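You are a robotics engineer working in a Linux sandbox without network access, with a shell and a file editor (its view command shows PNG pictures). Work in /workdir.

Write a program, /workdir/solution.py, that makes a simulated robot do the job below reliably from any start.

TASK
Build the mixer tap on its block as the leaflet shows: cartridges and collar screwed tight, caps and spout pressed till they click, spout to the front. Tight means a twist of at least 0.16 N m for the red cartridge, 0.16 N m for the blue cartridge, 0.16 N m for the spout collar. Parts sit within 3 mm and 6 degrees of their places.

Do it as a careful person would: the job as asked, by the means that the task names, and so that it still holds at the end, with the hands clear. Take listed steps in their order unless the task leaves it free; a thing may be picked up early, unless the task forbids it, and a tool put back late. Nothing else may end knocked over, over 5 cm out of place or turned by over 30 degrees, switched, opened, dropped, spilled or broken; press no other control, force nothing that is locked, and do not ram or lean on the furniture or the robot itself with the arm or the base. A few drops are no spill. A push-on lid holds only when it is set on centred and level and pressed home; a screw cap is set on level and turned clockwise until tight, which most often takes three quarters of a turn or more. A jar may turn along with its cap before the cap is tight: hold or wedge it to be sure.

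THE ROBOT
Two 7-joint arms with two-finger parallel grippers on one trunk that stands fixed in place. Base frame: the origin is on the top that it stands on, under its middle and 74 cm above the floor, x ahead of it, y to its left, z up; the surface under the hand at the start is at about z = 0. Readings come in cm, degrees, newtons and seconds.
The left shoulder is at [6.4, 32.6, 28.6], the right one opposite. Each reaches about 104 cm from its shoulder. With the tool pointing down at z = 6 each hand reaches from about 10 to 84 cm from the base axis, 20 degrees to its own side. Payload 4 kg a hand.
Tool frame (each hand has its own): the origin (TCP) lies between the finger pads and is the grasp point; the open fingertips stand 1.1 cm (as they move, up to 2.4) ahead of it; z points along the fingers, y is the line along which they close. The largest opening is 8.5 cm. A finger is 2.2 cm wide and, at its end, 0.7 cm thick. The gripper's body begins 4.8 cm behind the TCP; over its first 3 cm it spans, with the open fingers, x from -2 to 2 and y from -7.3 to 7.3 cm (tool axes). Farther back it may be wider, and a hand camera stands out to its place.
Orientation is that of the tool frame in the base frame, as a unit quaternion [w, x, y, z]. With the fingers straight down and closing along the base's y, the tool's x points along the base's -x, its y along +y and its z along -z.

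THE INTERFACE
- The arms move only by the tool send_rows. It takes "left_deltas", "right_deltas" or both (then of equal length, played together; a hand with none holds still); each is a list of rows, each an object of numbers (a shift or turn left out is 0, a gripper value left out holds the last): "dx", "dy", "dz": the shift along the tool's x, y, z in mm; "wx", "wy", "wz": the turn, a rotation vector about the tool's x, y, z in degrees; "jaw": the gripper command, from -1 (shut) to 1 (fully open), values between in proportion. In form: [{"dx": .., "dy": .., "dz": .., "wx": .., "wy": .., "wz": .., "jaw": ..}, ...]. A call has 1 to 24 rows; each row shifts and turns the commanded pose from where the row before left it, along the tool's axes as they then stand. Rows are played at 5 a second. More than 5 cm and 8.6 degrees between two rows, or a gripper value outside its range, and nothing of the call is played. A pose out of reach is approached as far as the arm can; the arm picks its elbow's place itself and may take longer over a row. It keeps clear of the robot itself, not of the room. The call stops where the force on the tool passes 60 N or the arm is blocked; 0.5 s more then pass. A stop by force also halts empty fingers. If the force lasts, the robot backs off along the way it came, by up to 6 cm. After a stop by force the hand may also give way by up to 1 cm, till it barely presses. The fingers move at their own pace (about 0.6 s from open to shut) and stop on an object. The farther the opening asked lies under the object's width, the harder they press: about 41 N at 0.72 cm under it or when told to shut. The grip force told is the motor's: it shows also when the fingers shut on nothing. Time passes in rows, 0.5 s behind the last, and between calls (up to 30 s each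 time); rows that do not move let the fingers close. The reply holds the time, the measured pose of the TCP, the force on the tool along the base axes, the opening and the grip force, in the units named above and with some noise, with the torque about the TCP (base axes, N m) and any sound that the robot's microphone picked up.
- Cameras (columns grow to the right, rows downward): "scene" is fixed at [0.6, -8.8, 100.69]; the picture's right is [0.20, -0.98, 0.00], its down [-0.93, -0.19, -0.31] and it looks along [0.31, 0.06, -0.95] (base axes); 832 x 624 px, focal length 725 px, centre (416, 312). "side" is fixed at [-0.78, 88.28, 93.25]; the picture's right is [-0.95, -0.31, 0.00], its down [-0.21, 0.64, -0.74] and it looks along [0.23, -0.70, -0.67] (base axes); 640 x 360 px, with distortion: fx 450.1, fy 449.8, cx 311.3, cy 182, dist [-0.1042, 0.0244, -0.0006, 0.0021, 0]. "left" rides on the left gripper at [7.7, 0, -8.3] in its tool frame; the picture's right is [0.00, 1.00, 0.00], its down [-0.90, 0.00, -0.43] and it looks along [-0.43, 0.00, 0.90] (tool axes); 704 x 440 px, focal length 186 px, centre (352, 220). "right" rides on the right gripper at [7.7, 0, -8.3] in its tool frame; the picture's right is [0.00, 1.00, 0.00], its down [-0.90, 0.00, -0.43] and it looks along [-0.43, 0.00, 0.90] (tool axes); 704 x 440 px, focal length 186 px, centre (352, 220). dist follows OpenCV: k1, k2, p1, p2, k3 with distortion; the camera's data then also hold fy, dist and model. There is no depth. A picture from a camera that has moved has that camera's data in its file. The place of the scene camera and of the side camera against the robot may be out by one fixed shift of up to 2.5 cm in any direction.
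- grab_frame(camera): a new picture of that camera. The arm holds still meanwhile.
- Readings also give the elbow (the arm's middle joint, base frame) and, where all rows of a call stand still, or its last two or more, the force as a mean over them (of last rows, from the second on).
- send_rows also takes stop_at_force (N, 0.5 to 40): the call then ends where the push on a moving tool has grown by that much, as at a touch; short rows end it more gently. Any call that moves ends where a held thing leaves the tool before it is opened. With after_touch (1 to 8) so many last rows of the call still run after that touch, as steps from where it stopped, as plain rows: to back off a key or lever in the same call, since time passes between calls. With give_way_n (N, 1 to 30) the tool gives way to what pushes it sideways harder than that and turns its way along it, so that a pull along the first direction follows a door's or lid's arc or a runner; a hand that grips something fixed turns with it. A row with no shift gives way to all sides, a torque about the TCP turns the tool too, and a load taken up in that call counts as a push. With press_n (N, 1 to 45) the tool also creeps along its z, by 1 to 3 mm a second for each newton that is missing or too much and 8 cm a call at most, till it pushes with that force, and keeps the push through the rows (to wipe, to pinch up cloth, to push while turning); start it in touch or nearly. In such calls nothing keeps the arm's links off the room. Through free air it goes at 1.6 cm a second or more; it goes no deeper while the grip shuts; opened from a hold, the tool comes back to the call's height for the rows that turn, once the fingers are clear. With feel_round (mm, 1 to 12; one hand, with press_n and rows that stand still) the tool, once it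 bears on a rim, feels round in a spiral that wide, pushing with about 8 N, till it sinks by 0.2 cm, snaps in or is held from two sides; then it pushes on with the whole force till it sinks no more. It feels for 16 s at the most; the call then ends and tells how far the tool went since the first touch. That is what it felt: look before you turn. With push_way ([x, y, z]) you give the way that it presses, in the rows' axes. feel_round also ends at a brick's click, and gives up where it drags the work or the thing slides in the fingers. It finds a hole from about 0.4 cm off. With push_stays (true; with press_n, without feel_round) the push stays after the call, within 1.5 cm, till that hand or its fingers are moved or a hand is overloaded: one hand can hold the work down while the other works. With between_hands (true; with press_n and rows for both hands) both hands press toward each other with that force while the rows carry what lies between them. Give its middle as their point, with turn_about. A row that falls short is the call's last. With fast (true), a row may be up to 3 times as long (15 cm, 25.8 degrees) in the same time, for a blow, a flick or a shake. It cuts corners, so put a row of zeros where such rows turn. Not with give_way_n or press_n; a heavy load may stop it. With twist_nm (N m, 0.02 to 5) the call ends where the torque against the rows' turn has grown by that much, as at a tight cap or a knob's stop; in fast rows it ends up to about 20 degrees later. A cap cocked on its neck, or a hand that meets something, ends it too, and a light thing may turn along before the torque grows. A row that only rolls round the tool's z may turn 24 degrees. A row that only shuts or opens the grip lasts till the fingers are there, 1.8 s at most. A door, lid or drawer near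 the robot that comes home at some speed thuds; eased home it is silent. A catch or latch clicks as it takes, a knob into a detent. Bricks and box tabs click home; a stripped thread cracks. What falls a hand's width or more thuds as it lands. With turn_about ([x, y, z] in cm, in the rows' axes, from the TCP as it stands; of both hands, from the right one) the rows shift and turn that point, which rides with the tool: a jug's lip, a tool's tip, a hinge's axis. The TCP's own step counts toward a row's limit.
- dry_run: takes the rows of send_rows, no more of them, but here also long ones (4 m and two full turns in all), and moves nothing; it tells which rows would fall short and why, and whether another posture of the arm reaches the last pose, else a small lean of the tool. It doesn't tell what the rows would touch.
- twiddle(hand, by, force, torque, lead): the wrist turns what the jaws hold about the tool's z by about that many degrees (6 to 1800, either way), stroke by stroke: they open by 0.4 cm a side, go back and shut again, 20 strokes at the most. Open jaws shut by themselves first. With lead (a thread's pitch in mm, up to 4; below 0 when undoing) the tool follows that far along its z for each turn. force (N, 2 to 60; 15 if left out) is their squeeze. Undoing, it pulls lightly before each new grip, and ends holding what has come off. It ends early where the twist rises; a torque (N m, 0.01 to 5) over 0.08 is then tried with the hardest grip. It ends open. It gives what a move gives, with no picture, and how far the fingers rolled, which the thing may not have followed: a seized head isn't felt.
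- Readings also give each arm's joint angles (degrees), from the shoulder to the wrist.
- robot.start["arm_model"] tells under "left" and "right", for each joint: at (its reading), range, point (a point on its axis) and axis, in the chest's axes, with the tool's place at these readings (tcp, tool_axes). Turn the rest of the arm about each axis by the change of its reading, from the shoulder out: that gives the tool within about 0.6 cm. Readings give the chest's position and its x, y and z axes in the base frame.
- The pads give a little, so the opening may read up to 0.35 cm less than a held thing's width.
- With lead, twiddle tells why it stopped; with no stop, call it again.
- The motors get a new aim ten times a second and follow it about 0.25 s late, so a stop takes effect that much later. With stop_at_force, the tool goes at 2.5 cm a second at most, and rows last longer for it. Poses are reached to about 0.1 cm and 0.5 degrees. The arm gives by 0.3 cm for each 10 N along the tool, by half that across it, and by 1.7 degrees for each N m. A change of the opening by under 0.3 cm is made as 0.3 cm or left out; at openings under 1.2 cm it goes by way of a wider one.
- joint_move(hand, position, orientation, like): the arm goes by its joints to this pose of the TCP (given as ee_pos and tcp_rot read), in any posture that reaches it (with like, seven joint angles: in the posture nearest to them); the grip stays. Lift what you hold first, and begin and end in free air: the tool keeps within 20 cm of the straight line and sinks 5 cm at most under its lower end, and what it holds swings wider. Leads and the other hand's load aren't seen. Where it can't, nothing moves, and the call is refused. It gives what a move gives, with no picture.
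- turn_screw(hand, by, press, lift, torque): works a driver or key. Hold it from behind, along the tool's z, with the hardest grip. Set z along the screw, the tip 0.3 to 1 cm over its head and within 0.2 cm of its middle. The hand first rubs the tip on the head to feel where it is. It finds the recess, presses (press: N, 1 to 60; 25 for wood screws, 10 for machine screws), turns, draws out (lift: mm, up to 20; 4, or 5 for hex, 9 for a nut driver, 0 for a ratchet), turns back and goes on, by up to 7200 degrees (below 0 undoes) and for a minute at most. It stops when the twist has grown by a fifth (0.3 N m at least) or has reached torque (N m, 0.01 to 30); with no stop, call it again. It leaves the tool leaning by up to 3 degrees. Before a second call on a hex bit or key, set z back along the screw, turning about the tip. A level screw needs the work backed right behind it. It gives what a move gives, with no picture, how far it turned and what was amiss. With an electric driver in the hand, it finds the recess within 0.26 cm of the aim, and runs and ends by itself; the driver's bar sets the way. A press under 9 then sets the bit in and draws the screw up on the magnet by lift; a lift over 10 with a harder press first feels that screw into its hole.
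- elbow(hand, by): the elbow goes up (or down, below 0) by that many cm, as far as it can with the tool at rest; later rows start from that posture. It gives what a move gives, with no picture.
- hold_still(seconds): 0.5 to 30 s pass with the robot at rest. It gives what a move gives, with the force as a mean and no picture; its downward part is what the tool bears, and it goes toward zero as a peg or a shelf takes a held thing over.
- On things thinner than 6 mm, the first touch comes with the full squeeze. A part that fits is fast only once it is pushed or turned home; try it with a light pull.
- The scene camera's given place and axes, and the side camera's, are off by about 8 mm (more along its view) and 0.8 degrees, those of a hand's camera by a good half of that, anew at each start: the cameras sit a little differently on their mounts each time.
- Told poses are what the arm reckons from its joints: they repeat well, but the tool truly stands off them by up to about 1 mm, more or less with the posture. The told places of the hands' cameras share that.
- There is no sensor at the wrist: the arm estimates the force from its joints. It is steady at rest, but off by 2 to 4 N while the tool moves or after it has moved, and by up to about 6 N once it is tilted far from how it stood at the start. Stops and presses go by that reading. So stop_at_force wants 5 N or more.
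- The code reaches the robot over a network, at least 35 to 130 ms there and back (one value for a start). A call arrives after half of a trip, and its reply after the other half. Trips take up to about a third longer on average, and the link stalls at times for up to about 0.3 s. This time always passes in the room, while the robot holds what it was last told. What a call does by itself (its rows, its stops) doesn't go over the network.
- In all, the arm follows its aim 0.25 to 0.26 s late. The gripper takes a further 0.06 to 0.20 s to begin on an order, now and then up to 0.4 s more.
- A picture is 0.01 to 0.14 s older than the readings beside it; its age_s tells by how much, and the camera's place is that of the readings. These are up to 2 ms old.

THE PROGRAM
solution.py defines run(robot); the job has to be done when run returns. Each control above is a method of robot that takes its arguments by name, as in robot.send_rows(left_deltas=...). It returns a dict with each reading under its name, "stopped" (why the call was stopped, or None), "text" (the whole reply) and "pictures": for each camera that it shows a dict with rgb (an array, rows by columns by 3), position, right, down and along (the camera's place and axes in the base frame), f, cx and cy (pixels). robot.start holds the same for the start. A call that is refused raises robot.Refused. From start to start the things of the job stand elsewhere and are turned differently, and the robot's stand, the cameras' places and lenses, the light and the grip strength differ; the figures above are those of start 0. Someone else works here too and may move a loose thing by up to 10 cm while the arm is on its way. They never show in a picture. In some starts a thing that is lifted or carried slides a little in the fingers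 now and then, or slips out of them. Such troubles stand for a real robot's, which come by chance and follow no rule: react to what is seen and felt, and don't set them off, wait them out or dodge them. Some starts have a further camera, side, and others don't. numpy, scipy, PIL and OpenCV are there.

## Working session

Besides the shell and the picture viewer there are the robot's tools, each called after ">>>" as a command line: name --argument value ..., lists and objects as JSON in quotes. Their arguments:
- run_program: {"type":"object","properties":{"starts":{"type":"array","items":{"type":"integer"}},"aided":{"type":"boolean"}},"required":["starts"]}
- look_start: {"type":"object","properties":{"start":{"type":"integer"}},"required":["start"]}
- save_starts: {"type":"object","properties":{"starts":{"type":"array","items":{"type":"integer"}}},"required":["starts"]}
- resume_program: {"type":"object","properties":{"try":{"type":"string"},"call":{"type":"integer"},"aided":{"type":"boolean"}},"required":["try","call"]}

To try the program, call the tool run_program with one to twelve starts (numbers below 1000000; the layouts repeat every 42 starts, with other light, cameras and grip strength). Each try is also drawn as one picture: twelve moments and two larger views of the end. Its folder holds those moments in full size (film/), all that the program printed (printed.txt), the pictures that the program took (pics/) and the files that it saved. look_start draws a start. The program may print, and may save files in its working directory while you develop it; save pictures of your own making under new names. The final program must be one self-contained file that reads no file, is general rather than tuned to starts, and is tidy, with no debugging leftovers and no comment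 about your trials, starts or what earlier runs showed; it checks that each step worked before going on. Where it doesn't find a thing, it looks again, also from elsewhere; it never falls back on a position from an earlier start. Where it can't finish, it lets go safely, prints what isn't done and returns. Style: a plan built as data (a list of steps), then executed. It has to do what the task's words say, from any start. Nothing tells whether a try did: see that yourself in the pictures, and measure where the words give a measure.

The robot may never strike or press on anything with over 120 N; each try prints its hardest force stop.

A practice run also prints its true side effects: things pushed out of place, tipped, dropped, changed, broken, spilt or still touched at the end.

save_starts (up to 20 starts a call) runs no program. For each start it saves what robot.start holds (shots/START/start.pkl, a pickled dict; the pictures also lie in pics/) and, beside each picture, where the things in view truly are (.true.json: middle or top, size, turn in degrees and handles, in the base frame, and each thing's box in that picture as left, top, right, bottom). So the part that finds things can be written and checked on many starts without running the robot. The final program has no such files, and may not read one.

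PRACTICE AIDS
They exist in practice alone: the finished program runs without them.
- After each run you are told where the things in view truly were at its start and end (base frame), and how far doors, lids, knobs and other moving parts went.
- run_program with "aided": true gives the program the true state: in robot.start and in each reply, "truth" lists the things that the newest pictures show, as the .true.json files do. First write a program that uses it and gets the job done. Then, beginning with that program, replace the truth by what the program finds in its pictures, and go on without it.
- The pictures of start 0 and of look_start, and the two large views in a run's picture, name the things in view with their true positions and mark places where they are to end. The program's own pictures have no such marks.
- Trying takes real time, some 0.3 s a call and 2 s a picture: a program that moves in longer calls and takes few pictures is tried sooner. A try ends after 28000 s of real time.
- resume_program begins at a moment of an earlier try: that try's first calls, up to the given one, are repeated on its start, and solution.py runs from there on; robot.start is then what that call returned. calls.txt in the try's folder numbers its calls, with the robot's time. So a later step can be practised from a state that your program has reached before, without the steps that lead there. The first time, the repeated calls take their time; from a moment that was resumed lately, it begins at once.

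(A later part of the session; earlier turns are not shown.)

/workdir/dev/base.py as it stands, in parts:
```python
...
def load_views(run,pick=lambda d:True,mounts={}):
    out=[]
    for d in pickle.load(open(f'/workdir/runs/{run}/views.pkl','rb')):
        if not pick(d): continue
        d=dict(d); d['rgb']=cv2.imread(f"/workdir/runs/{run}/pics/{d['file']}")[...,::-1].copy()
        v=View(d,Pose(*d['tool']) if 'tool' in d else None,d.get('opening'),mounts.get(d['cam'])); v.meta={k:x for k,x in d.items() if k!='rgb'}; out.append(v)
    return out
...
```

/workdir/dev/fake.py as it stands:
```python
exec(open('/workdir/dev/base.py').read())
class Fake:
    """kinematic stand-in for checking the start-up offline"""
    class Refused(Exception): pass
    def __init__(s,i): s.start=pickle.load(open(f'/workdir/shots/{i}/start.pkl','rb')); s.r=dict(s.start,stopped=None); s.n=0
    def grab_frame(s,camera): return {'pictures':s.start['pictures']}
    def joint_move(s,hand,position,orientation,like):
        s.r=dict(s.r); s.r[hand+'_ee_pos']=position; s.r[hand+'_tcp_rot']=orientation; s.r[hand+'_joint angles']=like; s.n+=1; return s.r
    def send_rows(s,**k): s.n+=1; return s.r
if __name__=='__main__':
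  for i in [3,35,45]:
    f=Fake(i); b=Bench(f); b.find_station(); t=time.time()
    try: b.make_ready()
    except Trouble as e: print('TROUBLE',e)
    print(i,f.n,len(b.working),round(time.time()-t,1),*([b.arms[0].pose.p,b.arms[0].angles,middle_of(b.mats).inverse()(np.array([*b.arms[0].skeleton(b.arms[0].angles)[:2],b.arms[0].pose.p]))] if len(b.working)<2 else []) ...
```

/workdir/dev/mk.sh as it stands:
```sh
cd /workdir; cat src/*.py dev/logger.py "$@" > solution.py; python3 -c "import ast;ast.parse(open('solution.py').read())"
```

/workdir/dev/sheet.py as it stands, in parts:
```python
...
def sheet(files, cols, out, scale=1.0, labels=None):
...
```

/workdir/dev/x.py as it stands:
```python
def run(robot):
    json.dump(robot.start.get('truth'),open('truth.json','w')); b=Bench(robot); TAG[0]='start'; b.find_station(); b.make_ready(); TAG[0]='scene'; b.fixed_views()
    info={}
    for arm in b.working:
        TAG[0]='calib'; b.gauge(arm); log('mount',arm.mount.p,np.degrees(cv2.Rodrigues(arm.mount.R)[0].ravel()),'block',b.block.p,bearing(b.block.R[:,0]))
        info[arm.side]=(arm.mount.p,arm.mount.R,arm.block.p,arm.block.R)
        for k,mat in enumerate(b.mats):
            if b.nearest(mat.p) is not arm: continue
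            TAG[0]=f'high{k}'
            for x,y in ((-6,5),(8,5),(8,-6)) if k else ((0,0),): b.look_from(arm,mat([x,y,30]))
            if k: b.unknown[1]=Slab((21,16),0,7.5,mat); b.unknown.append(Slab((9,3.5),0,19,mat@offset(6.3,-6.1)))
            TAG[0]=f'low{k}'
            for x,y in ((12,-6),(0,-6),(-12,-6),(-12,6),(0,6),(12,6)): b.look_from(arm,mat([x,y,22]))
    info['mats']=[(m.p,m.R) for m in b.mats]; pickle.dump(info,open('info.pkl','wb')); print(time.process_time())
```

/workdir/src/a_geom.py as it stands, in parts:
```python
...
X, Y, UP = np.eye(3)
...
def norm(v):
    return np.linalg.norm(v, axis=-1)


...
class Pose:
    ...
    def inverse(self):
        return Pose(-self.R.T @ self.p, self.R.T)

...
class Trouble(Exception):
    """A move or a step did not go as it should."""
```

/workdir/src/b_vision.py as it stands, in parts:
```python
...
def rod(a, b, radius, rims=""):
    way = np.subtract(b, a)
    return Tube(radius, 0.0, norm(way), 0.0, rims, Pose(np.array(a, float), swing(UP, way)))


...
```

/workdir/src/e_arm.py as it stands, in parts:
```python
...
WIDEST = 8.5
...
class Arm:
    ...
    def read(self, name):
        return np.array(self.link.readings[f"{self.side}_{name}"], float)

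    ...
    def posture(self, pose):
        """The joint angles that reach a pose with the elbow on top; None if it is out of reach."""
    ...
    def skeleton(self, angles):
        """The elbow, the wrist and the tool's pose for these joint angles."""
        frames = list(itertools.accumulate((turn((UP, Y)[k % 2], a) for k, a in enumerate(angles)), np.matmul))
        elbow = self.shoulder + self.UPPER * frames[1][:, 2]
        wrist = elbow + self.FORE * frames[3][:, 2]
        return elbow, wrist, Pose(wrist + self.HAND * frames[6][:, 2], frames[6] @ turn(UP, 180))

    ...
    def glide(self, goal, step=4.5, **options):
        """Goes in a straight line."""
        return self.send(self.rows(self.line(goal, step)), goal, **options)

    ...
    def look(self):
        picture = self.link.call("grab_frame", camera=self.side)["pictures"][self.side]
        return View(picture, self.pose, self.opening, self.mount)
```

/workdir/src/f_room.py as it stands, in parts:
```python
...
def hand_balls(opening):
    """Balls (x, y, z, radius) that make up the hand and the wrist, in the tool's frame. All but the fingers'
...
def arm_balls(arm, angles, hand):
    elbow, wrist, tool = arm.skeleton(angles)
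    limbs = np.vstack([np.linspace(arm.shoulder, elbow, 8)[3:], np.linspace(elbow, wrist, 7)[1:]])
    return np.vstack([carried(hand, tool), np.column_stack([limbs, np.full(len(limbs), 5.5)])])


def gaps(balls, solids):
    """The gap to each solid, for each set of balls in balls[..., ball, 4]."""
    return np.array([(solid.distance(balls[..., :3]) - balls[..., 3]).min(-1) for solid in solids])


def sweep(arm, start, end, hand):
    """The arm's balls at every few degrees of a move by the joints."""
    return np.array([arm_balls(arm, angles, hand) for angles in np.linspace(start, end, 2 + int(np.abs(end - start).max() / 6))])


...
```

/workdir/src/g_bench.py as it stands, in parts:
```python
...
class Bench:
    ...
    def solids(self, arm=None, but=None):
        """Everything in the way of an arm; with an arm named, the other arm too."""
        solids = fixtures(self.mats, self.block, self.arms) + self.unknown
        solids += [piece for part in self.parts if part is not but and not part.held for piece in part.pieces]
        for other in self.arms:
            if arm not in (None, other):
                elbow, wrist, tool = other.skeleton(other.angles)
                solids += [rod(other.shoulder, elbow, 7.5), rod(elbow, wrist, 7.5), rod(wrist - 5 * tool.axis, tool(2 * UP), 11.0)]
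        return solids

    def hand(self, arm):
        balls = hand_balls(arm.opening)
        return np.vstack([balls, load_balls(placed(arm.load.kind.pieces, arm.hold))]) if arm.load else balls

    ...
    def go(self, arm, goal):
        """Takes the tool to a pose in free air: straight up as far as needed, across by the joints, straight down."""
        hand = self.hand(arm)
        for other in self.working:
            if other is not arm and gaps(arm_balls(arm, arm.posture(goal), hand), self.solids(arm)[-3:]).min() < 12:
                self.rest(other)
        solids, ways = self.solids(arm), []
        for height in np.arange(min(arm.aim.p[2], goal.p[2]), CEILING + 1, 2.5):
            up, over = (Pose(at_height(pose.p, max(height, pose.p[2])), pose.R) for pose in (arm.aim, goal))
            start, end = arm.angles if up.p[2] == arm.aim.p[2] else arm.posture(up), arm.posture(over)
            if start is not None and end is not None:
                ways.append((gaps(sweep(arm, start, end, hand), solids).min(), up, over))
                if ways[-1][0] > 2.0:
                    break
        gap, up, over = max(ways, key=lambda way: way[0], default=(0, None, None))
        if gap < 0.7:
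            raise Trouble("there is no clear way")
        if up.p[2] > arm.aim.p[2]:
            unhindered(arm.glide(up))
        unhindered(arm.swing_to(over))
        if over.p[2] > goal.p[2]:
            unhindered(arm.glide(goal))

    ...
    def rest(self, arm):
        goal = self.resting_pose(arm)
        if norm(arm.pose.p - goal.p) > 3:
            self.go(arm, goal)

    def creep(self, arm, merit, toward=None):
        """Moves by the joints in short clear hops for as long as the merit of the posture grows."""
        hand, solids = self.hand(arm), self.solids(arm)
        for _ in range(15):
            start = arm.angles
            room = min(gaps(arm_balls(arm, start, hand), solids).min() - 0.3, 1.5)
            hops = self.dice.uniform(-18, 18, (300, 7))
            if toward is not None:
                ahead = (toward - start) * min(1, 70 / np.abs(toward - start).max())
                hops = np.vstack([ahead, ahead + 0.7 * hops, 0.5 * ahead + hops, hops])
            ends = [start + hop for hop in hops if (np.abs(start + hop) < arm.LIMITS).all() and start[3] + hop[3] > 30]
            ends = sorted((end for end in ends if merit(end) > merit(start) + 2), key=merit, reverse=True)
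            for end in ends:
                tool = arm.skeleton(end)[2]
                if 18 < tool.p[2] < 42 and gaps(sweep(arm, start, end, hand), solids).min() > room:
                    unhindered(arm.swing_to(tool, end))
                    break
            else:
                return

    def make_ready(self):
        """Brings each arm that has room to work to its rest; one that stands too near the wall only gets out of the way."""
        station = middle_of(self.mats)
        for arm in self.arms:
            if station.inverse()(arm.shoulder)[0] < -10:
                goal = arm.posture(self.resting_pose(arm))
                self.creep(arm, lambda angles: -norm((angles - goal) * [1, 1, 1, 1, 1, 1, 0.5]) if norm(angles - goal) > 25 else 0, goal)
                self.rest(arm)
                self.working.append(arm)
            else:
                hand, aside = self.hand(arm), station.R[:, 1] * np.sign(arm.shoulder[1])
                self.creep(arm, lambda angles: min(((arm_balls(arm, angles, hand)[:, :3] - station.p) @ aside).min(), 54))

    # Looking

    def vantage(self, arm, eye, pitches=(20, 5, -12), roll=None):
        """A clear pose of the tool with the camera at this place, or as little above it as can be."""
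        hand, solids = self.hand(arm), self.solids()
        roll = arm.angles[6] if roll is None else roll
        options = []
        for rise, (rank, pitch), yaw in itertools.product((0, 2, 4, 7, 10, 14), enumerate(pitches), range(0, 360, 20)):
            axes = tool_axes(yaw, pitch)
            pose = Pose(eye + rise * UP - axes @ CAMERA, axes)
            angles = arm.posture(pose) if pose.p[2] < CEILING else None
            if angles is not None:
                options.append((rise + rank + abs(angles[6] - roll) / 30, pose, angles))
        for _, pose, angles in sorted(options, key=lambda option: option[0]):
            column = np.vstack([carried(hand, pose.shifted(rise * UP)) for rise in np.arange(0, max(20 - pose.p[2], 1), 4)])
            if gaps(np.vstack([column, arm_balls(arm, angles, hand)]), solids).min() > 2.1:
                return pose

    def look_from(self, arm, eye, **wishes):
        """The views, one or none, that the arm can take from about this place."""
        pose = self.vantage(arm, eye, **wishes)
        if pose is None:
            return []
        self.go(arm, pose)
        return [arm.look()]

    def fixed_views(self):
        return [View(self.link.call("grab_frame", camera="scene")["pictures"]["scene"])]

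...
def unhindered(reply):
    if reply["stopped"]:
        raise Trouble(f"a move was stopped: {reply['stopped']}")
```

View /workdir/runs/011_start3/film.png

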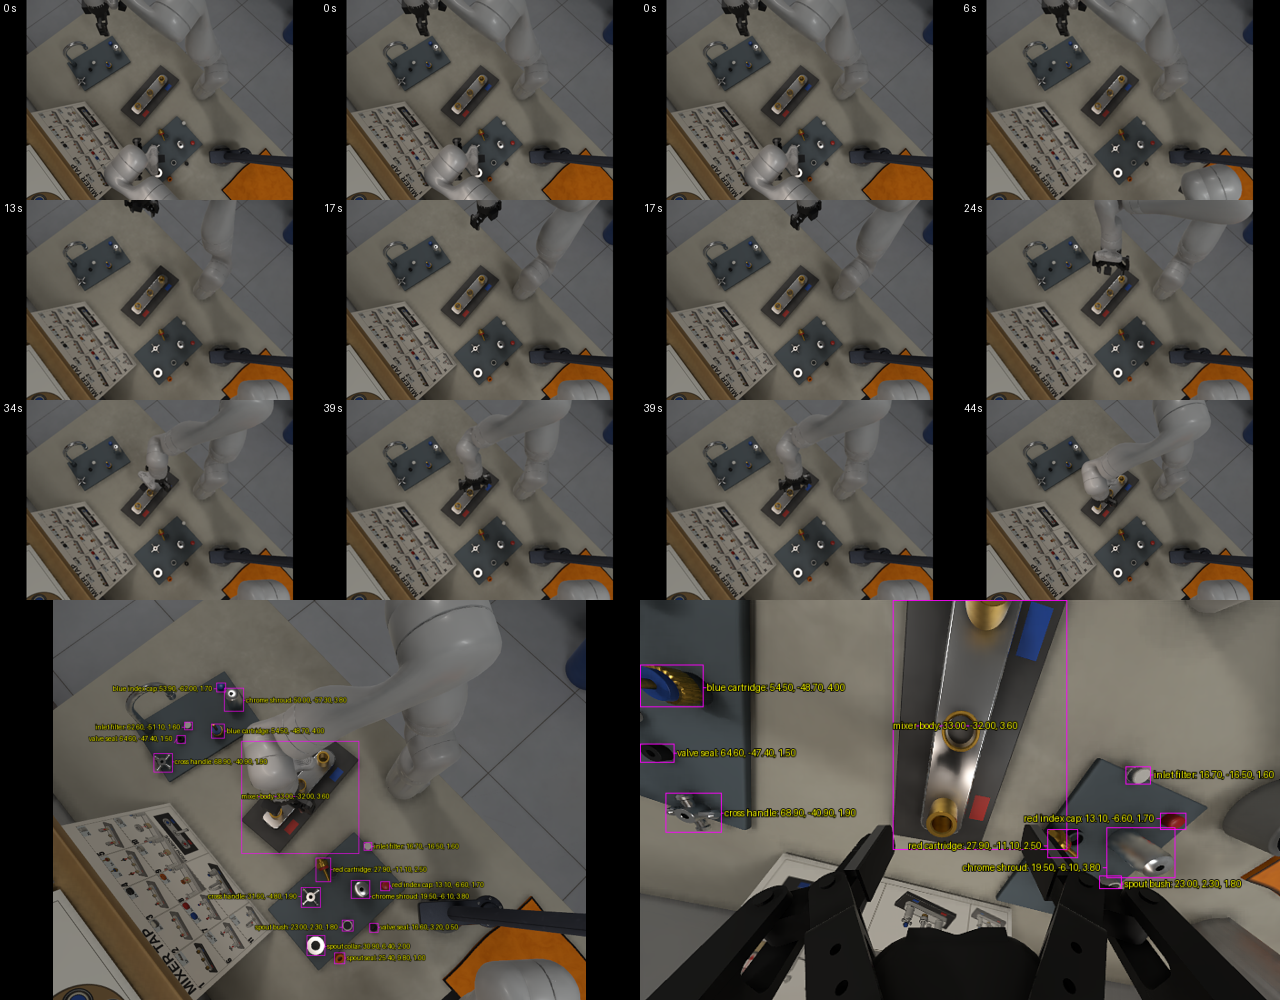

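```bash
cd /workdir; python3 - <<'E'
s=open('/workdir/src/g_bench.py').read()
s=s.replace('''        for other in self.arms:
            if arm not in (None, other):
                elbow, wrist, tool = other.skeleton(other.angles)
                solids += [rod(other.shoulder, elbow, 7.5), rod(elbow, wrist, 7.5), rod(wrist - 5 * tool.axis, tool(2 * UP), 11.0)]
        return solids
''','''        return solids + [piece for other in self.arms if other not in self.working and other is not arm for piece in arm_pieces(other)]
''').replace('''"""Everything in the way of an arm; with an arm named, the other arm too."""''','''"""Everything that stays in an arm's way, which a working arm does not."""''')
s=s.replace('''        for other in self.working:
            if other is not arm and gaps(arm_balls(arm, arm.posture(goal), hand), self.solids(arm)[-3:]).min() < 12:
                self.rest(other)
        solids, ways = self.solids(arm), []
''','''        solids, ways = self.solids(arm), []
        for other in self.working:
            if other is not arm:
                if gaps(sweep(arm, arm.angles, arm.posture(goal), hand), arm_pieces(other)).min() < 10:
                    self.rest(other)
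                solids += arm_pieces(other)
''')
s=s.replace("hand, solids = self.hand(arm), self.solids(arm)\n        for _ in range(15)","hand = self.hand(arm)\n        solids = self.solids(arm) + [piece for other in self.working for piece in arm_pieces(other)]\n        for _ in range(15)")
s=s.replace("hand, solids = self.hand(arm), self.solids()\n        roll","hand, solids = self.hand(arm), self.solids(arm)\n        roll")
s=s.replace("min(((arm_balls(arm, angles, hand)[:, :3] - station.p) @ aside).min(), 54))","-norm(np.maximum(62 - (arm_balls(arm, angles, hand[:9])[:, :3] - station.p) @ aside, 0)))")
s=s.replace('''        pose = self.vantage(arm, eye, **wishes)
        if pose is None:
            return []
        self.go(arm, pose)
        return [arm.look()]''','''        pose = self.vantage(arm, eye, **wishes)
        if pose is None:
            return []
        try:
            self.go(arm, pose)
        except NoWay:
            return []
        return [arm.look()]''').replace('raise Trouble("there is no clear way")','raise NoWay("there is no clear way")')
s=s.replace("        if up.p[2] > arm.aim.p[2]:\n","        if up.p[2] > arm.aim.p[2] + 0.2:\n").replace("arm.angles if up.p[2] == arm.aim.p[2] else","arm.angles if up.p[2] <= arm.aim.p[2] + 0.2 else").replace("        if over.p[2] > goal.p[2]:\n            unhindered(arm.glide(goal))","        if over.p[2] > goal.p[2]:\n            unhindered(arm.glide(goal))")
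open('/workdir/src/g_bench.py','w').write(s)
s=open('/workdir/src/f_room.py').read()
s=s.replace('''def gaps(balls''','''def arm_pieces(arm):
    elbow, wrist, tool = arm.skeleton(arm.angles)
    return [rod(arm.shoulder, elbow, 6.5), rod(elbow, wrist, 6.5), rod(wrist - 5 * tool.axis, tool(2 * UP), 7.3), rod(tool([5, 0, -11]), tool([11, 0, -11]), 5)]


def gaps(balls''')
open('/workdir/src/f_room.py','w').write(s)
open('/workdir/src/a_geom.py','a').write('''

class NoWay(Trouble):
    """A move was not begun, as it would not have been safe."""
''')
E
python3 dev/fake.py; sh dev/mk.sh dev/x.py; python3 - <<'E'
exec(open('/workdir/dev/base.py').read())
V=load_views('011_start5',lambda d:d['tag'][:3]=='low'); print([(v.meta['tag'],v.eye.round().tolist()) for v in V])
sheet([v.rgb[...,::-1].copy() for v in V[0:12:2]],3,'dev/out/a.jpg',0.9)
E
```

```text
3 6 1 1.4 [-12.27  42.55  34.67] [-81.01   4.9  -46.13 137.12 -42.03  94.02 158.46] [[  5.26  67.52  70.5 ]
 [-14.29  63.12  46.28]
 [ -2.29  89.18  34.67]] | 35 10 1 2.7 [15.72 46.37 41.84] [  35.82  -62.29   -0.15  128.98   11.01   61.66 -152.89] [[-19.87  73.55  48.13]
 [  8.34  67.4   60.57]
 [ 32.98  67.41  41.84]] | 45 6 1 0.9 [-26.19  -8.83  29.94] [-83.04  36.06 -45.9   77.22  -8.91  70.34 160.77] [[ -5.85  48.95  62.58]
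 [-35.46  40.97  55.64]
 [-44.45  55.68  29.94]] | [('low0', [50.0, 19.0, 22.0]), ('low0', [38.0, 20.0, 22.0]), ('low0', [26.0, 20.0, 22.0]), ('low0', [27.0, 32.0, 22.0]), ('low0', [39.0, 32.0, 22.0]), ('low0', [51.0, 31.0, 22.0]), ('low1', [46.0, -39.0, 24.0]), ('low1', [34.0, -38.0, 24.0]), ('low1', [22.0, -37.0, 26.0]), ('low1', [22.0, -25.0, 22.0]), ('low1', [34.0, -26.0, 22.0]), ('low1', [46.0, -27.0, 22.0])]
```

View /workdir/dev/out/a.jpg

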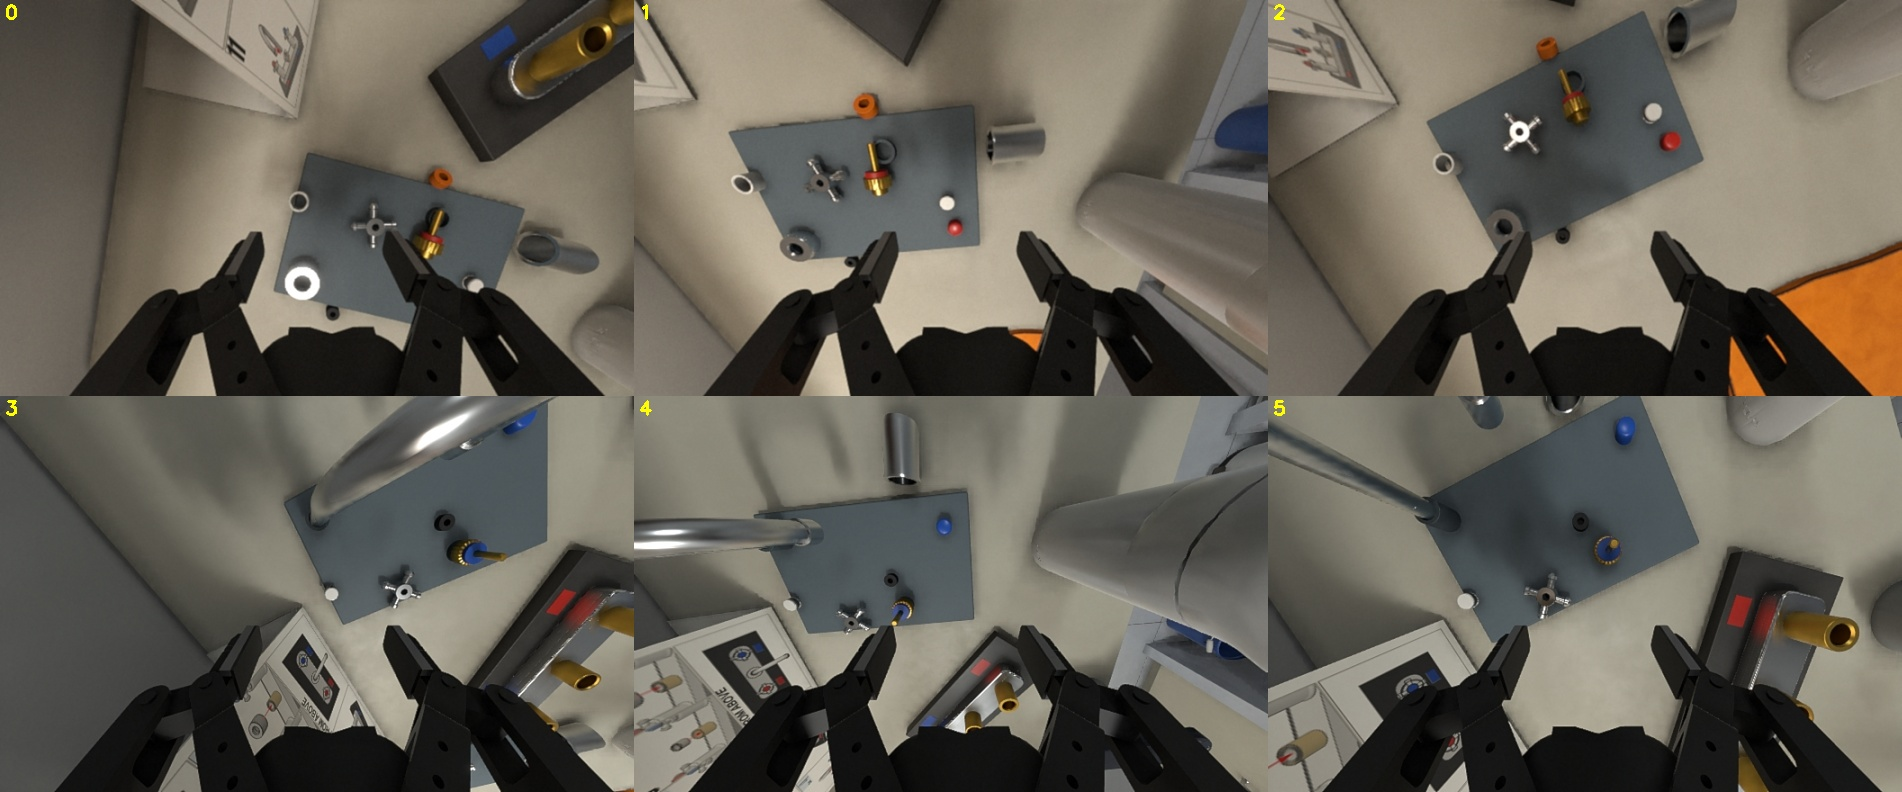

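```bash
cd /workdir; python3 - <<'E'
s=open('/workdir/src/g_bench.py').read()
a=s.index("                hand, aside = self.hand(arm), station.R"); b=s.index("    # Looking")
s=s[:a]+'''                def out_of_the_way(angles):
                    ahead, aside, _ = station.inverse()(arm_balls(arm, angles, hand_balls(WIDEST)[:9])[:, :3]).T
                    return -norm(np.maximum(56 - aside * np.sign(arm.shoulder[1]), 0)) - norm(np.maximum(ahead - 22, 0))
                self.creep(arm, out_of_the_way)

'''+s[b:]
open('/workdir/src/g_bench.py','w').write(s)
E
python3 dev/fake.py; sh dev/mk.sh dev/x.py
```

```text
3 6 1 1.2 [-10.48  40.32  36.45] [-77.26   9.07 -43.74 135.46 -37.61  98.88 151.32] [[  4.28  64.63  70.12]
 [-14.55  59.44  45.49]
 [ -2.15  86.32  36.45]] | 35 7 1 1.1 [ 9.01 11.9  32.29] [  55.28  -34.29  -23.5   139.28  -37.63  111.34 -151.51] [[-6.97 62.69 63.33]
 [22.8  58.25 54.24]
 [ 2.88 49.34 32.29]] | 45 6 1 1.0 [-26.19  -8.83  29.94] [-83.04  36.06 -45.9   77.22  -8.91  70.34 160.77] [[ -5.85  48.95  62.58]
 [-35.46  40.97  55.64]
 [-44.45  55.68  29.94]] | 
```

>>> run_program --starts '[1,6,8,11,14,19,28,45,35]' --aided true

```text
start 1: the program ran to its end; ended at 117 s after 67 calls; force stops 0; side effects: none; picture: runs/012_start1/film.png
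truly, at the start (base frame, cm): mixer body middle [28.3, -9.8, 3.6], turned -179.0 degrees; inlet filter middle [18.7, 8.7, 0.6], turned -77.0 degrees; valve seal middle [18.4, 20.5, 1.5], turned -127.0 degrees; chrome shroud middle [30.4, 20.7, 3.8], turned 24.0 degrees; cross handle middle [37.4, 16.0, 1.9], turned -87.0 degrees; inlet filter middle [22.8, -29.6, 0.6], turned 61.0 degrees; valve seal middle [52.8, -35.0, 0.5], turned -143.0 degrees; chrome shroud middle [31.7, -41.5, 3.8], turned -145.0 degrees; cross handle middle [48.1, -28.3, 1.2], turned 106.0 degrees; spout seal middle [29.7, 10.1, 1.1], turned 114.0 degrees; spout bush middle [40.1, 32.5, 1.2], turned -175.0 degrees; red cartridge middle [29.5, 14.7, 4.0], turned 93.0 degrees; red index cap middle [21.4, 25.3, 1.7], turned 93.0 degrees; blue cartridge middle [32.7, -34.3, 4.0], turned 92.0 degrees; blue index cap middle [25.7, -45.6, 1.7], turned 92.0 degrees; spout collar middle [43.4, 25.5, 2.0], turned 93.0 degrees
truly, at the end (base frame, cm): mixer body middle [28.3, -9.8, 3.6], turned -179.0 degrees; inlet filter middle [18.7, 8.7, 0.6], turned -77.0 degrees; valve seal middle [18.4, 20.5, 1.5], turned -127.0 degrees; chrome shroud middle [22.7, 18.7, 3.8], turned 23.0 degrees; cross handle middle [37.4, 16.0, 1.9], turned -87.0 degrees; inlet filter middle [22.8, -29.6, 0.6], turned 61.0 degrees; valve seal middle [52.8, -35.0, 0.5], turned -143.0 degrees; chrome shroud middle [31.7, -41.5, 3.8], turned -145.0 degrees; cross handle middle [48.1, -28.3, 1.2], turned 106.0 degrees; spout seal middle [29.7, 10.1, 1.1], turned 114.0 degrees; spout bush middle [40.1, 32.5, 1.2], turned -175.0 degrees; red cartridge middle [29.5, 14.7, 4.0], turned 93.0 degrees; red index cap middle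 [21.4, 25.3, 1.7], turned 93.0 degrees; blue cartridge middle [32.7, -34.3, 4.0], turned 92.0 degrees; blue index cap middle [25.7, -45.6, 1.7], turned 92.0 degrees; spout collar middle [43.4, 25.5, 2.0], turned 93.0 degrees
6.75423556

start 6: the program ran to its end; ended at 119 s after 67 calls; force stops 0; side effects: none; picture: runs/012_start6/film.png
truly, at the start (base frame, cm): mixer body middle [27.5, -5.3, 3.6], turned 172.0 degrees; inlet filter middle [43.7, 40.8, 0.9], turned 173.0 degrees; valve seal middle [26.0, 40.7, 1.5], turned -97.0 degrees; chrome shroud middle [32.4, 32.2, 3.8], turned 137.0 degrees; cross handle middle [39.0, 25.5, 1.9], turned -179.0 degrees; inlet filter middle [42.7, -24.6, 1.6], turned 25.0 degrees; valve seal middle [16.1, -17.1, 0.9], turned 4.0 degrees; chrome shroud middle [33.1, -29.5, 3.8], turned -180.0 degrees; cross handle middle [15.0, -26.0, 1.9], turned 75.0 degrees; spout seal middle [40.1, 19.0, 0.5], turned 146.0 degrees; spout bush middle [45.3, 22.0, 1.8], turned 114.0 degrees; red cartridge middle [32.7, 25.3, 4.0], turned 83.0 degrees; red index cap middle [26.5, 37.1, 1.7], turned 83.0 degrees; blue cartridge middle [23.7, -23.9, 2.5], turned -39.0 degrees; blue index cap middle [15.9, -35.0, 1.7], turned -58.0 degrees; spout collar middle [48.3, 33.6, 2.0], turned 83.0 degrees
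truly, at the end (base frame, cm): mixer body middle [27.5, -5.3, 3.6], turned 172.0 degrees; inlet filter middle [43.7, 40.8, 0.9], turned 173.0 degrees; valve seal middle [26.0, 40.7, 1.5], turned -97.0 degrees; chrome shroud middle [32.4, 32.2, 3.8], turned 137.0 degrees; cross handle middle [39.0, 25.5, 1.9], turned -179.0 degrees; inlet filter middle [42.7, -24.6, 1.6], turned 25.0 degrees; valve seal middle [16.1, -17.1, 0.9], turned 4.0 degrees; chrome shroud middle [33.1, -29.5, 3.8], turned -180.0 degrees; cross handle middle [15.0, -26.0, 1.9], turned 75.0 degrees; spout seal middle [40.1, 19.0, 0.5], turned 146.0 degrees; spout bush middle [45.3, 22.0, 1.8], turned 114.0 degrees; red cartridge middle [32.7, 25.3, 4.0], turned 83.0 degrees; red index cap middle [26.5, 37.1, 1.7], turned 83.0 degrees; blue cartridge middle [23.7, -23.9, 2.5], turned -39.0 degrees; blue index cap middle [15.9, -35.0, 1.7], turned -58.0 degrees; spout collar middle [48.3, 33.6, 2.0], turned 83.0 degrees
6.842143461

start 8: the program ran to its end; ended at 127 s after 70 calls; force stops 0; side effects: none; picture: runs/012_start8/film.png
truly, at the start (base frame, cm): mixer body middle [26.3, -9.5, 3.6], turned 14.0 degrees; inlet filter middle [25.9, 20.1, 1.6], turned 87.0 degrees; valve seal middle [35.5, 9.9, 0.5], turned 174.0 degrees; chrome shroud middle [17.5, 30.5, 2.0], turned -108.0 degrees; cross handle middle [39.3, 15.8, 1.9], turned -97.0 degrees; inlet filter middle [36.0, -38.8, 1.6], turned -57.0 degrees; valve seal middle [44.6, -38.3, 0.5], turned 169.0 degrees; chrome shroud middle [20.8, -39.3, 3.8], turned 80.0 degrees; cross handle middle [14.2, -25.3, 1.7], turned -179.0 degrees; spout seal middle [21.7, 15.3, 1.5], turned 35.0 degrees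; spout bush middle [48.6, 16.3, 1.8], turned -29.0 degrees; red cartridge middle [31.3, 15.9, 4.0], turned 83.0 degrees; red index cap middle [25.1, 27.6, 1.7], turned 83.0 degrees; blue cartridge middle [25.3, -29.3, 4.0], turned 81.0 degrees; blue index cap middle [14.4, -38.7, 1.7], turned 50.0 degrees; spout collar middle [46.8, 24.1, 2.0], turned 83.0 degrees
truly, at the end (base frame, cm): mixer body middle [26.3, -9.5, 3.6], turned 14.0 degrees; inlet filter middle [25.9, 20.1, 1.6], turned 87.0 degrees; valve seal middle [35.5, 9.9, 0.5], turned 174.0 degrees; chrome shroud middle [17.5, 30.5, 2.0], turned -108.0 degrees; cross handle middle [39.3, 15.8, 1.9], turned -97.0 degrees; inlet filter middle [36.0, -38.8, 1.6], turned -57.0 degrees; valve seal middle [44.6, -38.3, 0.5], turned 169.0 degrees; chrome shroud middle [20.8, -39.3, 3.8], turned 80.0 degrees; cross handle middle [14.2, -25.3, 1.7], turned -179.0 degrees; spout seal middle [21.7, 15.3, 1.5], turned 35.0 degrees; spout bush middle [48.6, 16.3, 1.8], turned -29.0 degrees; red cartridge middle [31.3, 15.9, 4.0], turned 83.0 degrees; red index cap middle [25.1, 27.6, 1.7], turned 83.0 degrees; blue cartridge middle [25.3, -29.3, 4.0], turned 81.0 degrees; blue index cap middle [14.4, -38.7, 1.7], turned 50.0 degrees; spout collar middle [46.8, 24.1, 2.0], turned 83.0 degrees
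7.037151156

start 11: the program ran to its end; ended at 125 s after 72 calls; force stops 0; side effects: none; picture: runs/012_start11/film.png
truly, at the start (base frame, cm): mixer body middle [25.2, -6.9, 3.6], turned 159.0 degrees; inlet filter middle [31.0, 37.3, 0.6], turned 30.0 degrees; valve seal middle [46.4, 35.3, 0.5], turned 23.0 degrees; chrome shroud middle [30.6, 30.2, 3.8], turned -93.0 degrees; cross handle middle [44.7, 19.9, 1.9], turned -49.0 degrees; inlet filter middle [23.5, -28.1, 1.6], turned -4.0 degrees; valve seal middle [15.5, -24.7, 0.9], turned -102.0 degrees; chrome shroud middle [25.4, -32.9, 3.8], turned 87.0 degrees; cross handle middle [46.4, -34.7, 1.2], turned -164.0 degrees; spout seal middle [21.1, 36.4, 1.2], turned -12.0 degrees; spout bush middle [17.9, 20.2, 0.8], turned -162.0 degrees; red cartridge middle [30.1, 19.7, 4.0], turned 87.0 degrees; red index cap middle [21.5, 29.4, 1.7], turned 178.0 degrees; blue cartridge middle [27.6, -28.0, 4.0], turned 86.0 degrees; blue index cap middle [19.2, -38.4, 1.7], turned 86.0 degrees; spout collar middle [45.0, 29.0, 2.0], turned 87.0 degrees
truly, at the end (base frame, cm): mixer body middle [25.2, -6.9, 3.6], turned 159.0 degrees; inlet filter middle [31.0, 37.3, 0.6], turned 30.0 degrees; valve seal middle [46.4, 35.3, 0.5], turned 23.0 degrees; chrome shroud middle [30.6, 30.2, 3.8], turned -93.0 degrees; cross handle middle [44.7, 19.9, 1.9], turned -49.0 degrees; inlet filter middle [23.5, -28.1, 1.6], turned -4.0 degrees; valve seal middle [15.5, -24.7, 0.9], turned -102.0 degrees; chrome shroud middle [25.4, -32.9, 3.8], turned 87.0 degrees; cross handle middle [46.4, -34.7, 1.2], turned -164.0 degrees; spout seal middle [21.1, 36.4, 1.2], turned -12.0 degrees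; spout bush middle [17.9, 20.2, 0.8], turned -162.0 degrees; red cartridge middle [30.1, 19.7, 4.0], turned 87.0 degrees; red index cap middle [21.5, 29.4, 1.7], turned 178.0 degrees; blue cartridge middle [27.6, -28.0, 4.0], turned 86.0 degrees; blue index cap middle [19.2, -38.4, 1.7], turned 86.0 degrees; spout collar middle [45.0, 29.0, 2.0], turned 87.0 degrees
6.604871965

start 14: the program ran to its end; ended at 127 s after 68 calls; force stops 0; side effects: none; picture: runs/012_start14/film.png
truly, at the start (base frame, cm): mixer body middle [28.6, -20.6, 3.6], turned -70.0 degrees; inlet filter middle [42.8, 19.6, 0.9], turned 173.0 degrees; valve seal middle [30.8, 15.5, 1.5], turned -11.0 degrees; chrome shroud middle [34.1, 9.9, 3.8], turned 81.0 degrees; cross handle middle [40.0, 3.9, 1.9], turned -95.0 degrees; inlet filter middle [15.0, -54.5, 0.6], turned -8.0 degrees; valve seal middle [24.2, -60.0, 0.9], turned -3.0 degrees; chrome shroud middle [22.2, -45.2, 3.8], turned -8.0 degrees; cross handle middle [42.3, -48.2, 1.9], turned -114.0 degrees; spout seal middle [25.2, 2.7, 1.5], turned -99.0 degrees; spout bush middle [23.3, 21.7, 1.2], turned 180.0 degrees; red cartridge middle [31.9, 3.8, 4.0], turned 85.0 degrees; red index cap middle [25.4, 15.4, 1.7], turned 85.0 degrees; blue cartridge middle [31.2, -42.6, 2.5], turned 149.0 degrees; blue index cap middle [21.3, -54.7, 1.7], turned 86.0 degrees; spout collar middle [49.1, 13.4, 2.0], turned 142.0 degrees
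truly, at the end (base frame, cm): mixer body middle [28.6, -20.6, 3.6], turned -70.0 degrees; inlet filter middle [42.8, 19.6, 0.9], turned 173.0 degrees; valve seal middle [30.8, 15.5, 1.5], turned -11.0 degrees; chrome shroud middle [34.1, 9.9, 3.8], turned 81.0 degrees; cross handle middle [40.0, 3.9, 1.9], turned -95.0 degrees; inlet filter middle [15.0, -54.5, 0.6], turned -8.0 degrees; valve seal middle [24.2, -60.0, 0.9], turned -3.0 degrees; chrome shroud middle [22.2, -45.2, 3.8], turned -8.0 degrees; cross handle middle [42.3, -48.2, 1.9], turned -114.0 degrees; spout seal middle [25.2, 2.7, 1.5], turned -99.0 degrees; spout bush middle [23.3, 21.7, 1.2], turned 180.0 degrees; red cartridge middle [31.9, 3.8, 4.0], turned 85.0 degrees; red index cap middle [25.4, 15.4, 1.7], turned 85.0 degrees; blue cartridge middle [31.2, -42.6, 2.5], turned 149.0 degrees; blue index cap middle [21.3, -54.7, 1.7], turned 86.0 degrees; spout collar middle [49.1, 13.4, 2.0], turned 142.0 degrees
6.48535621

start 19: the program ran to its end; ended at 122 s after 70 calls; force stops 0; side effects: none; picture: runs/012_start19/film.png
truly, at the start (base frame, cm): mixer body middle [25.5, -17.1, 3.6], turned 6.0 degrees; inlet filter middle [17.6, 10.8, 0.6], turned 145.0 degrees; valve seal middle [46.9, 7.5, 0.9], turned 176.0 degrees; chrome shroud middle [36.3, 27.4, 3.8], turned 50.0 degrees; cross handle middle [44.8, 14.0, 1.9], turned -170.0 degrees; inlet filter middle [21.0, -33.4, 1.6], turned 85.0 degrees; valve seal middle [37.7, -30.6, 1.0], turned 11.0 degrees; chrome shroud middle [30.7, -45.9, 3.8], turned -90.0 degrees; cross handle middle [43.7, -39.2, 1.9], turned 49.0 degrees; spout seal middle [47.8, 28.1, 1.2], turned 70.0 degrees; spout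 bush middle [43.5, 28.6, 1.3], turned -114.0 degrees; red cartridge middle [31.0, 12.6, 4.0], turned 90.0 degrees; red index cap middle [21.5, 22.5, 1.7], turned 151.0 degrees; blue cartridge middle [30.8, -35.4, 4.0], turned 90.0 degrees; blue index cap middle [23.2, -46.4, 1.7], turned 90.0 degrees; spout collar middle [45.5, 22.5, 2.0], turned 90.0 degrees
truly, at the end (base frame, cm): mixer body middle [25.5, -17.1, 3.6], turned 6.0 degrees; inlet filter middle [17.6, 10.8, 0.6], turned 145.0 degrees; valve seal middle [46.9, 7.5, 0.9], turned 176.0 degrees; chrome shroud middle [36.3, 27.4, 3.8], turned 50.0 degrees; cross handle middle [44.8, 14.0, 1.9], turned -170.0 degrees; inlet filter middle [21.0, -33.4, 1.6], turned 85.0 degrees; valve seal middle [37.7, -30.6, 1.0], turned 11.0 degrees; chrome shroud middle [30.7, -45.9, 3.8], turned -90.0 degrees; cross handle middle [43.7, -39.2, 1.9], turned 49.0 degrees; spout seal middle [47.8, 28.1, 1.2], turned 70.0 degrees; spout bush middle [43.5, 28.6, 1.3], turned -114.0 degrees; red cartridge middle [31.0, 12.6, 4.0], turned 90.0 degrees; red index cap middle [21.5, 22.5, 1.7], turned 151.0 degrees; blue cartridge middle [30.8, -35.4, 4.0], turned 90.0 degrees; blue index cap middle [23.2, -46.4, 1.7], turned 90.0 degrees; spout collar middle [45.5, 22.5, 2.0], turned 90.0 degrees
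5.947986707

start 28: the program ran to its end; ended at 131 s after 68 calls; force stops 0; side effects: none; picture: runs/012_start28/film.png
truly, at the start (base frame, cm): mixer body middle [28.4, -9.4, 3.6], turned -97.0 degrees; inlet filter middle [44.6, 29.2, 0.6], turned -13.0 degrees; valve seal middle [38.9, 8.8, 1.0], turned 147.0 degrees; chrome shroud middle [28.8, 25.4, 3.8], turned -8.0 degrees; cross handle middle [43.4, 15.1, 1.9], turned -19.0 degrees; inlet filter middle [21.6, -48.8, 1.0], turned 81.0 degrees; valve seal middle [23.0, -28.0, 1.0], turned 24.0 degrees; chrome shroud middle [8.6, -51.3, 2.0], turned -44.0 degrees; cross handle middle [36.1, -39.0, 1.9], turned 71.0 degrees; spout seal middle [33.7, 30.0, 1.1], turned 103.0 degrees; spout bush middle [39.4, 24.7, 1.8], turned -111.0 degrees; red cartridge middle [30.6, 14.5, 4.0], turned 83.0 degrees; red index cap middle [24.5, 26.3, 1.7], turned 83.0 degrees; blue cartridge middle [25.1, -33.2, 4.0], turned 83.0 degrees; blue index cap middle [18.1, -44.0, 1.7], turned -45.0 degrees; spout collar middle [46.2, 22.8, 2.0], turned 83.0 degrees
truly, at the end (base frame, cm): mixer body middle [28.4, -9.4, 3.6], turned -97.0 degrees; inlet filter middle [44.6, 29.2, 0.6], turned -13.0 degrees; valve seal middle [38.9, 8.8, 1.0], turned 147.0 degrees; chrome shroud middle [28.8, 25.4, 3.8], turned -8.0 degrees; cross handle middle [43.4, 15.1, 1.9], turned -19.0 degrees; inlet filter middle [21.6, -48.8, 1.0], turned 81.0 degrees; valve seal middle [23.0, -28.0, 1.0], turned 24.0 degrees; chrome shroud middle [8.6, -51.3, 2.0], turned -44.0 degrees; cross handle middle [36.1, -39.0, 1.9], turned 71.0 degrees; spout seal middle [33.7, 30.0, 1.1], turned 103.0 degrees; spout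 bush middle [39.4, 24.7, 1.8], turned -111.0 degrees; red cartridge middle [30.6, 14.5, 4.0], turned 83.0 degrees; red index cap middle [24.5, 26.3, 1.7], turned 83.0 degrees; blue cartridge middle [25.1, -33.2, 4.0], turned 83.0 degrees; blue index cap middle [18.1, -44.0, 1.7], turned -45.0 degrees; spout collar middle [46.2, 22.8, 2.0], turned 83.0 degrees
8.152389306

start 45: the program crashed; ended at 14 s after 9 calls; force stops 0; side effects: none; picture: runs/012_start45/film.png
truly, at the start (base frame, cm): mixer body middle [33.0, -32.0, 3.6], turned -133.0 degrees; inlet filter middle [16.7, -16.5, 1.6], turned 72.0 degrees; valve seal middle [16.6, 3.2, 0.5], turned -53.0 degrees; chrome shroud middle [19.5, -6.1, 3.8], turned 126.0 degrees; cross handle middle [31.6, -4.8, 1.9], turned -51.0 degrees; inlet filter middle [62.6, -51.1, 1.6], turned 107.0 degrees; valve seal middle [64.6, -47.4, 1.5], turned 142.0 degrees; chrome shroud middle [50.0, -57.3, 3.8], turned 106.0 degrees; cross handle middle [68.9, -40.9, 1.9], turned -127.0 degrees; spout seal middle [25.4, 9.8, 1.0], turned -128.0 degrees; spout bush middle [23.0, 2.3, 1.8], turned 166.0 degrees; red cartridge middle [27.9, -11.1, 2.5], turned 110.0 degrees; red index cap middle [13.1, -6.6, 1.7], turned 129.0 degrees; blue cartridge middle [54.5, -48.7, 4.0], turned 122.0 degrees; blue index cap middle [53.9, -62.0, 1.7], turned 122.0 degrees; spout collar middle [30.9, 6.4, 2.0], turned 129.0 degrees
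truly, at the end (base frame, cm): mixer body middle [33.0, -32.0, 3.6], turned -133.0 degrees; inlet filter middle [16.7, -16.5, 1.6], turned 72.0 degrees; valve seal middle [16.6, 3.2, 0.5], turned -53.0 degrees; chrome shroud middle [19.5, -6.1, 3.8], turned 126.0 degrees; cross handle middle [31.6, -4.8, 1.9], turned -51.0 degrees; inlet filter middle [62.6, -51.1, 1.6], turned 107.0 degrees; valve seal middle [64.6, -47.4, 1.5], turned 142.0 degrees; chrome shroud middle [50.0, -57.3, 3.8], turned 106.0 degrees; cross handle middle [68.9, -40.9, 1.9], turned -127.0 degrees; spout seal middle [25.4, 9.8, 1.0], turned -128.0 degrees; spout bush middle [23.0, 2.3, 1.8], turned 166.0 degrees; red cartridge middle [27.9, -11.1, 2.5], turned 110.0 degrees; red index cap middle [13.1, -6.6, 1.7], turned 129.0 degrees; blue cartridge middle [54.5, -48.7, 4.0], turned 122.0 degrees; blue index cap middle [53.9, -62.0, 1.7], turned 122.0 degrees; spout collar middle [30.9, 6.4, 2.0], turned 129.0 degrees
Traceback (most recent call last):
  File "solution.py", line 961, in run
    json.dump(robot.start.get('truth'),open('truth.json','w')); b=Bench(robot); TAG[0]='start'; b.find_station(); b.make_ready(); TAG[0]='scene'; b.fixed_views()
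                                                                                                                  ~~~~~~~~~~~~^^
  File "solution.py", line 874, in make_ready
    self.creep(arm, out_of_the_way)
    ~~~~~~~~~~^^^^^^^^^^^^^^^^^^^^^
  File "solution.py", line 856, in creep
    unhindered(arm.swing_to(tool, end))
    ~~~~~~~~~~^^^^^^^^^^^^^^^^^^^^^^^^^
  File "solution.py", line 932, in unhindered
    raise Trouble(f"a move was stopped: {reply['stopped']}")
<run_path>.Trouble: a move was stopped: stopped (left hand): the arm was blocked (upper arm on something outside); the commanded pose is now the measured one

start 35: the program crashed; ended at 6 s after 6 calls; force stops 0; side effects: none; picture: runs/012_start35/film.png
truly, at the start (base frame, cm): mixer body middle [36.2, -33.3, 3.6], turned 76.0 degrees; inlet filter middle [22.2, -14.8, 1.6], turned 90.0 degrees; valve seal middle [18.9, -7.7, 1.5], turned -76.0 degrees; chrome shroud middle [10.5, 6.1, 2.0], turned 51.0 degrees; cross handle middle [32.0, -8.1, 1.2], turned -46.0 degrees; inlet filter middle [57.4, -35.8, 0.6], turned -105.0 degrees; valve seal middle [66.9, -56.8, 0.5], turned 30.0 degrees; chrome shroud middle [61.7, -46.9, 3.8], turned 114.0 degrees; cross handle middle [65.6, -32.2, 1.9], turned -157.0 degrees; spout seal middle [10.3, -12.6, 1.2], turned 134.0 degrees; spout bush middle [40.4, 1.1, 1.2], turned 83.0 degrees; red cartridge middle [23.9, -8.8, 4.0], turned 137.0 degrees; red index cap middle [13.2, -7.2, 1.7], turned 105.0 degrees; blue cartridge middle [58.7, -41.8, 4.0], turned 136.0 degrees; blue index cap middle [63.5, -54.3, 1.7], turned -64.0 degrees; spout collar middle [26.6, 8.6, 2.0], turned 137.0 degrees
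truly, at the end (base frame, cm): mixer body middle [36.2, -33.3, 3.6], turned 76.0 degrees; inlet filter middle [22.2, -14.8, 1.6], turned 90.0 degrees; valve seal middle [18.9, -7.7, 1.5], turned -76.0 degrees; chrome shroud middle [10.5, 6.1, 2.0], turned 51.0 degrees; cross handle middle [32.0, -8.1, 1.2], turned -46.0 degrees; inlet filter middle [57.4, -35.8, 0.6], turned -105.0 degrees; valve seal middle [66.9, -56.8, 0.5], turned 30.0 degrees; chrome shroud middle [61.7, -46.9, 3.8], turned 114.0 degrees; cross handle middle [65.6, -32.2, 1.9], turned -157.0 degrees; spout seal middle [10.3, -12.6, 1.2], turned 134.0 degrees; spout bush middle [40.4, 1.1, 1.2], turned 83.0 degrees; red cartridge middle [23.9, -8.8, 4.0], turned 137.0 degrees; red index cap middle [13.2, -7.2, 1.7], turned 105.0 degrees; blue cartridge middle [58.7, -41.8, 4.0], turned 136.0 degrees; blue index cap middle [63.5, -54.3, 1.7], turned -64.0 degrees; spout collar middle [26.6, 8.6, 2.0], turned 137.0 degrees
Traceback (most recent call last):
  File "solution.py", line 613, in call
    reply = getattr(self.robot, control)(**arguments)
Refused: it found no way there; nothing moved

During handling of the above exception, another exception occurred:

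Traceback (most recent call last):
  File "solution.py", line 961, in run
    json.dump(robot.start.get('truth'),open('truth.json','w')); b=Bench(robot); TAG[0]='start'; b.find_station(); b.make_ready(); TAG[0]='scene'; b.fixed_views()
                                                                                                                  ~~~~~~~~~~~~^^
  File "solution.py", line 874, in make_ready
    self.creep(arm, out_of_the_way)
    ~~~~~~~~~~^^^^^^^^^^^^^^^^^^^^^
  File "solution.py", line 856, in creep
    unhindered(arm.swing_to(tool, end))
               ~~~~~~~~~~~~^^^^^^^^^^^
  File "solution.py", line 676, in swing_to
    reply = self.link.call("joint_move", hand=self.side, position=goal.p.tolist(),
  File "solution.py", line 941, in _logged
    try: r=_call(s,control,**k)
           ~~~~~^^^^^^^^^^^^^^^
  File "solution.py", line 615, in call
    raise Trouble(f"{control} was refused: {refusal}")
<run_path>.Trouble: joint_move was refused: it found no way there; nothing moved
```

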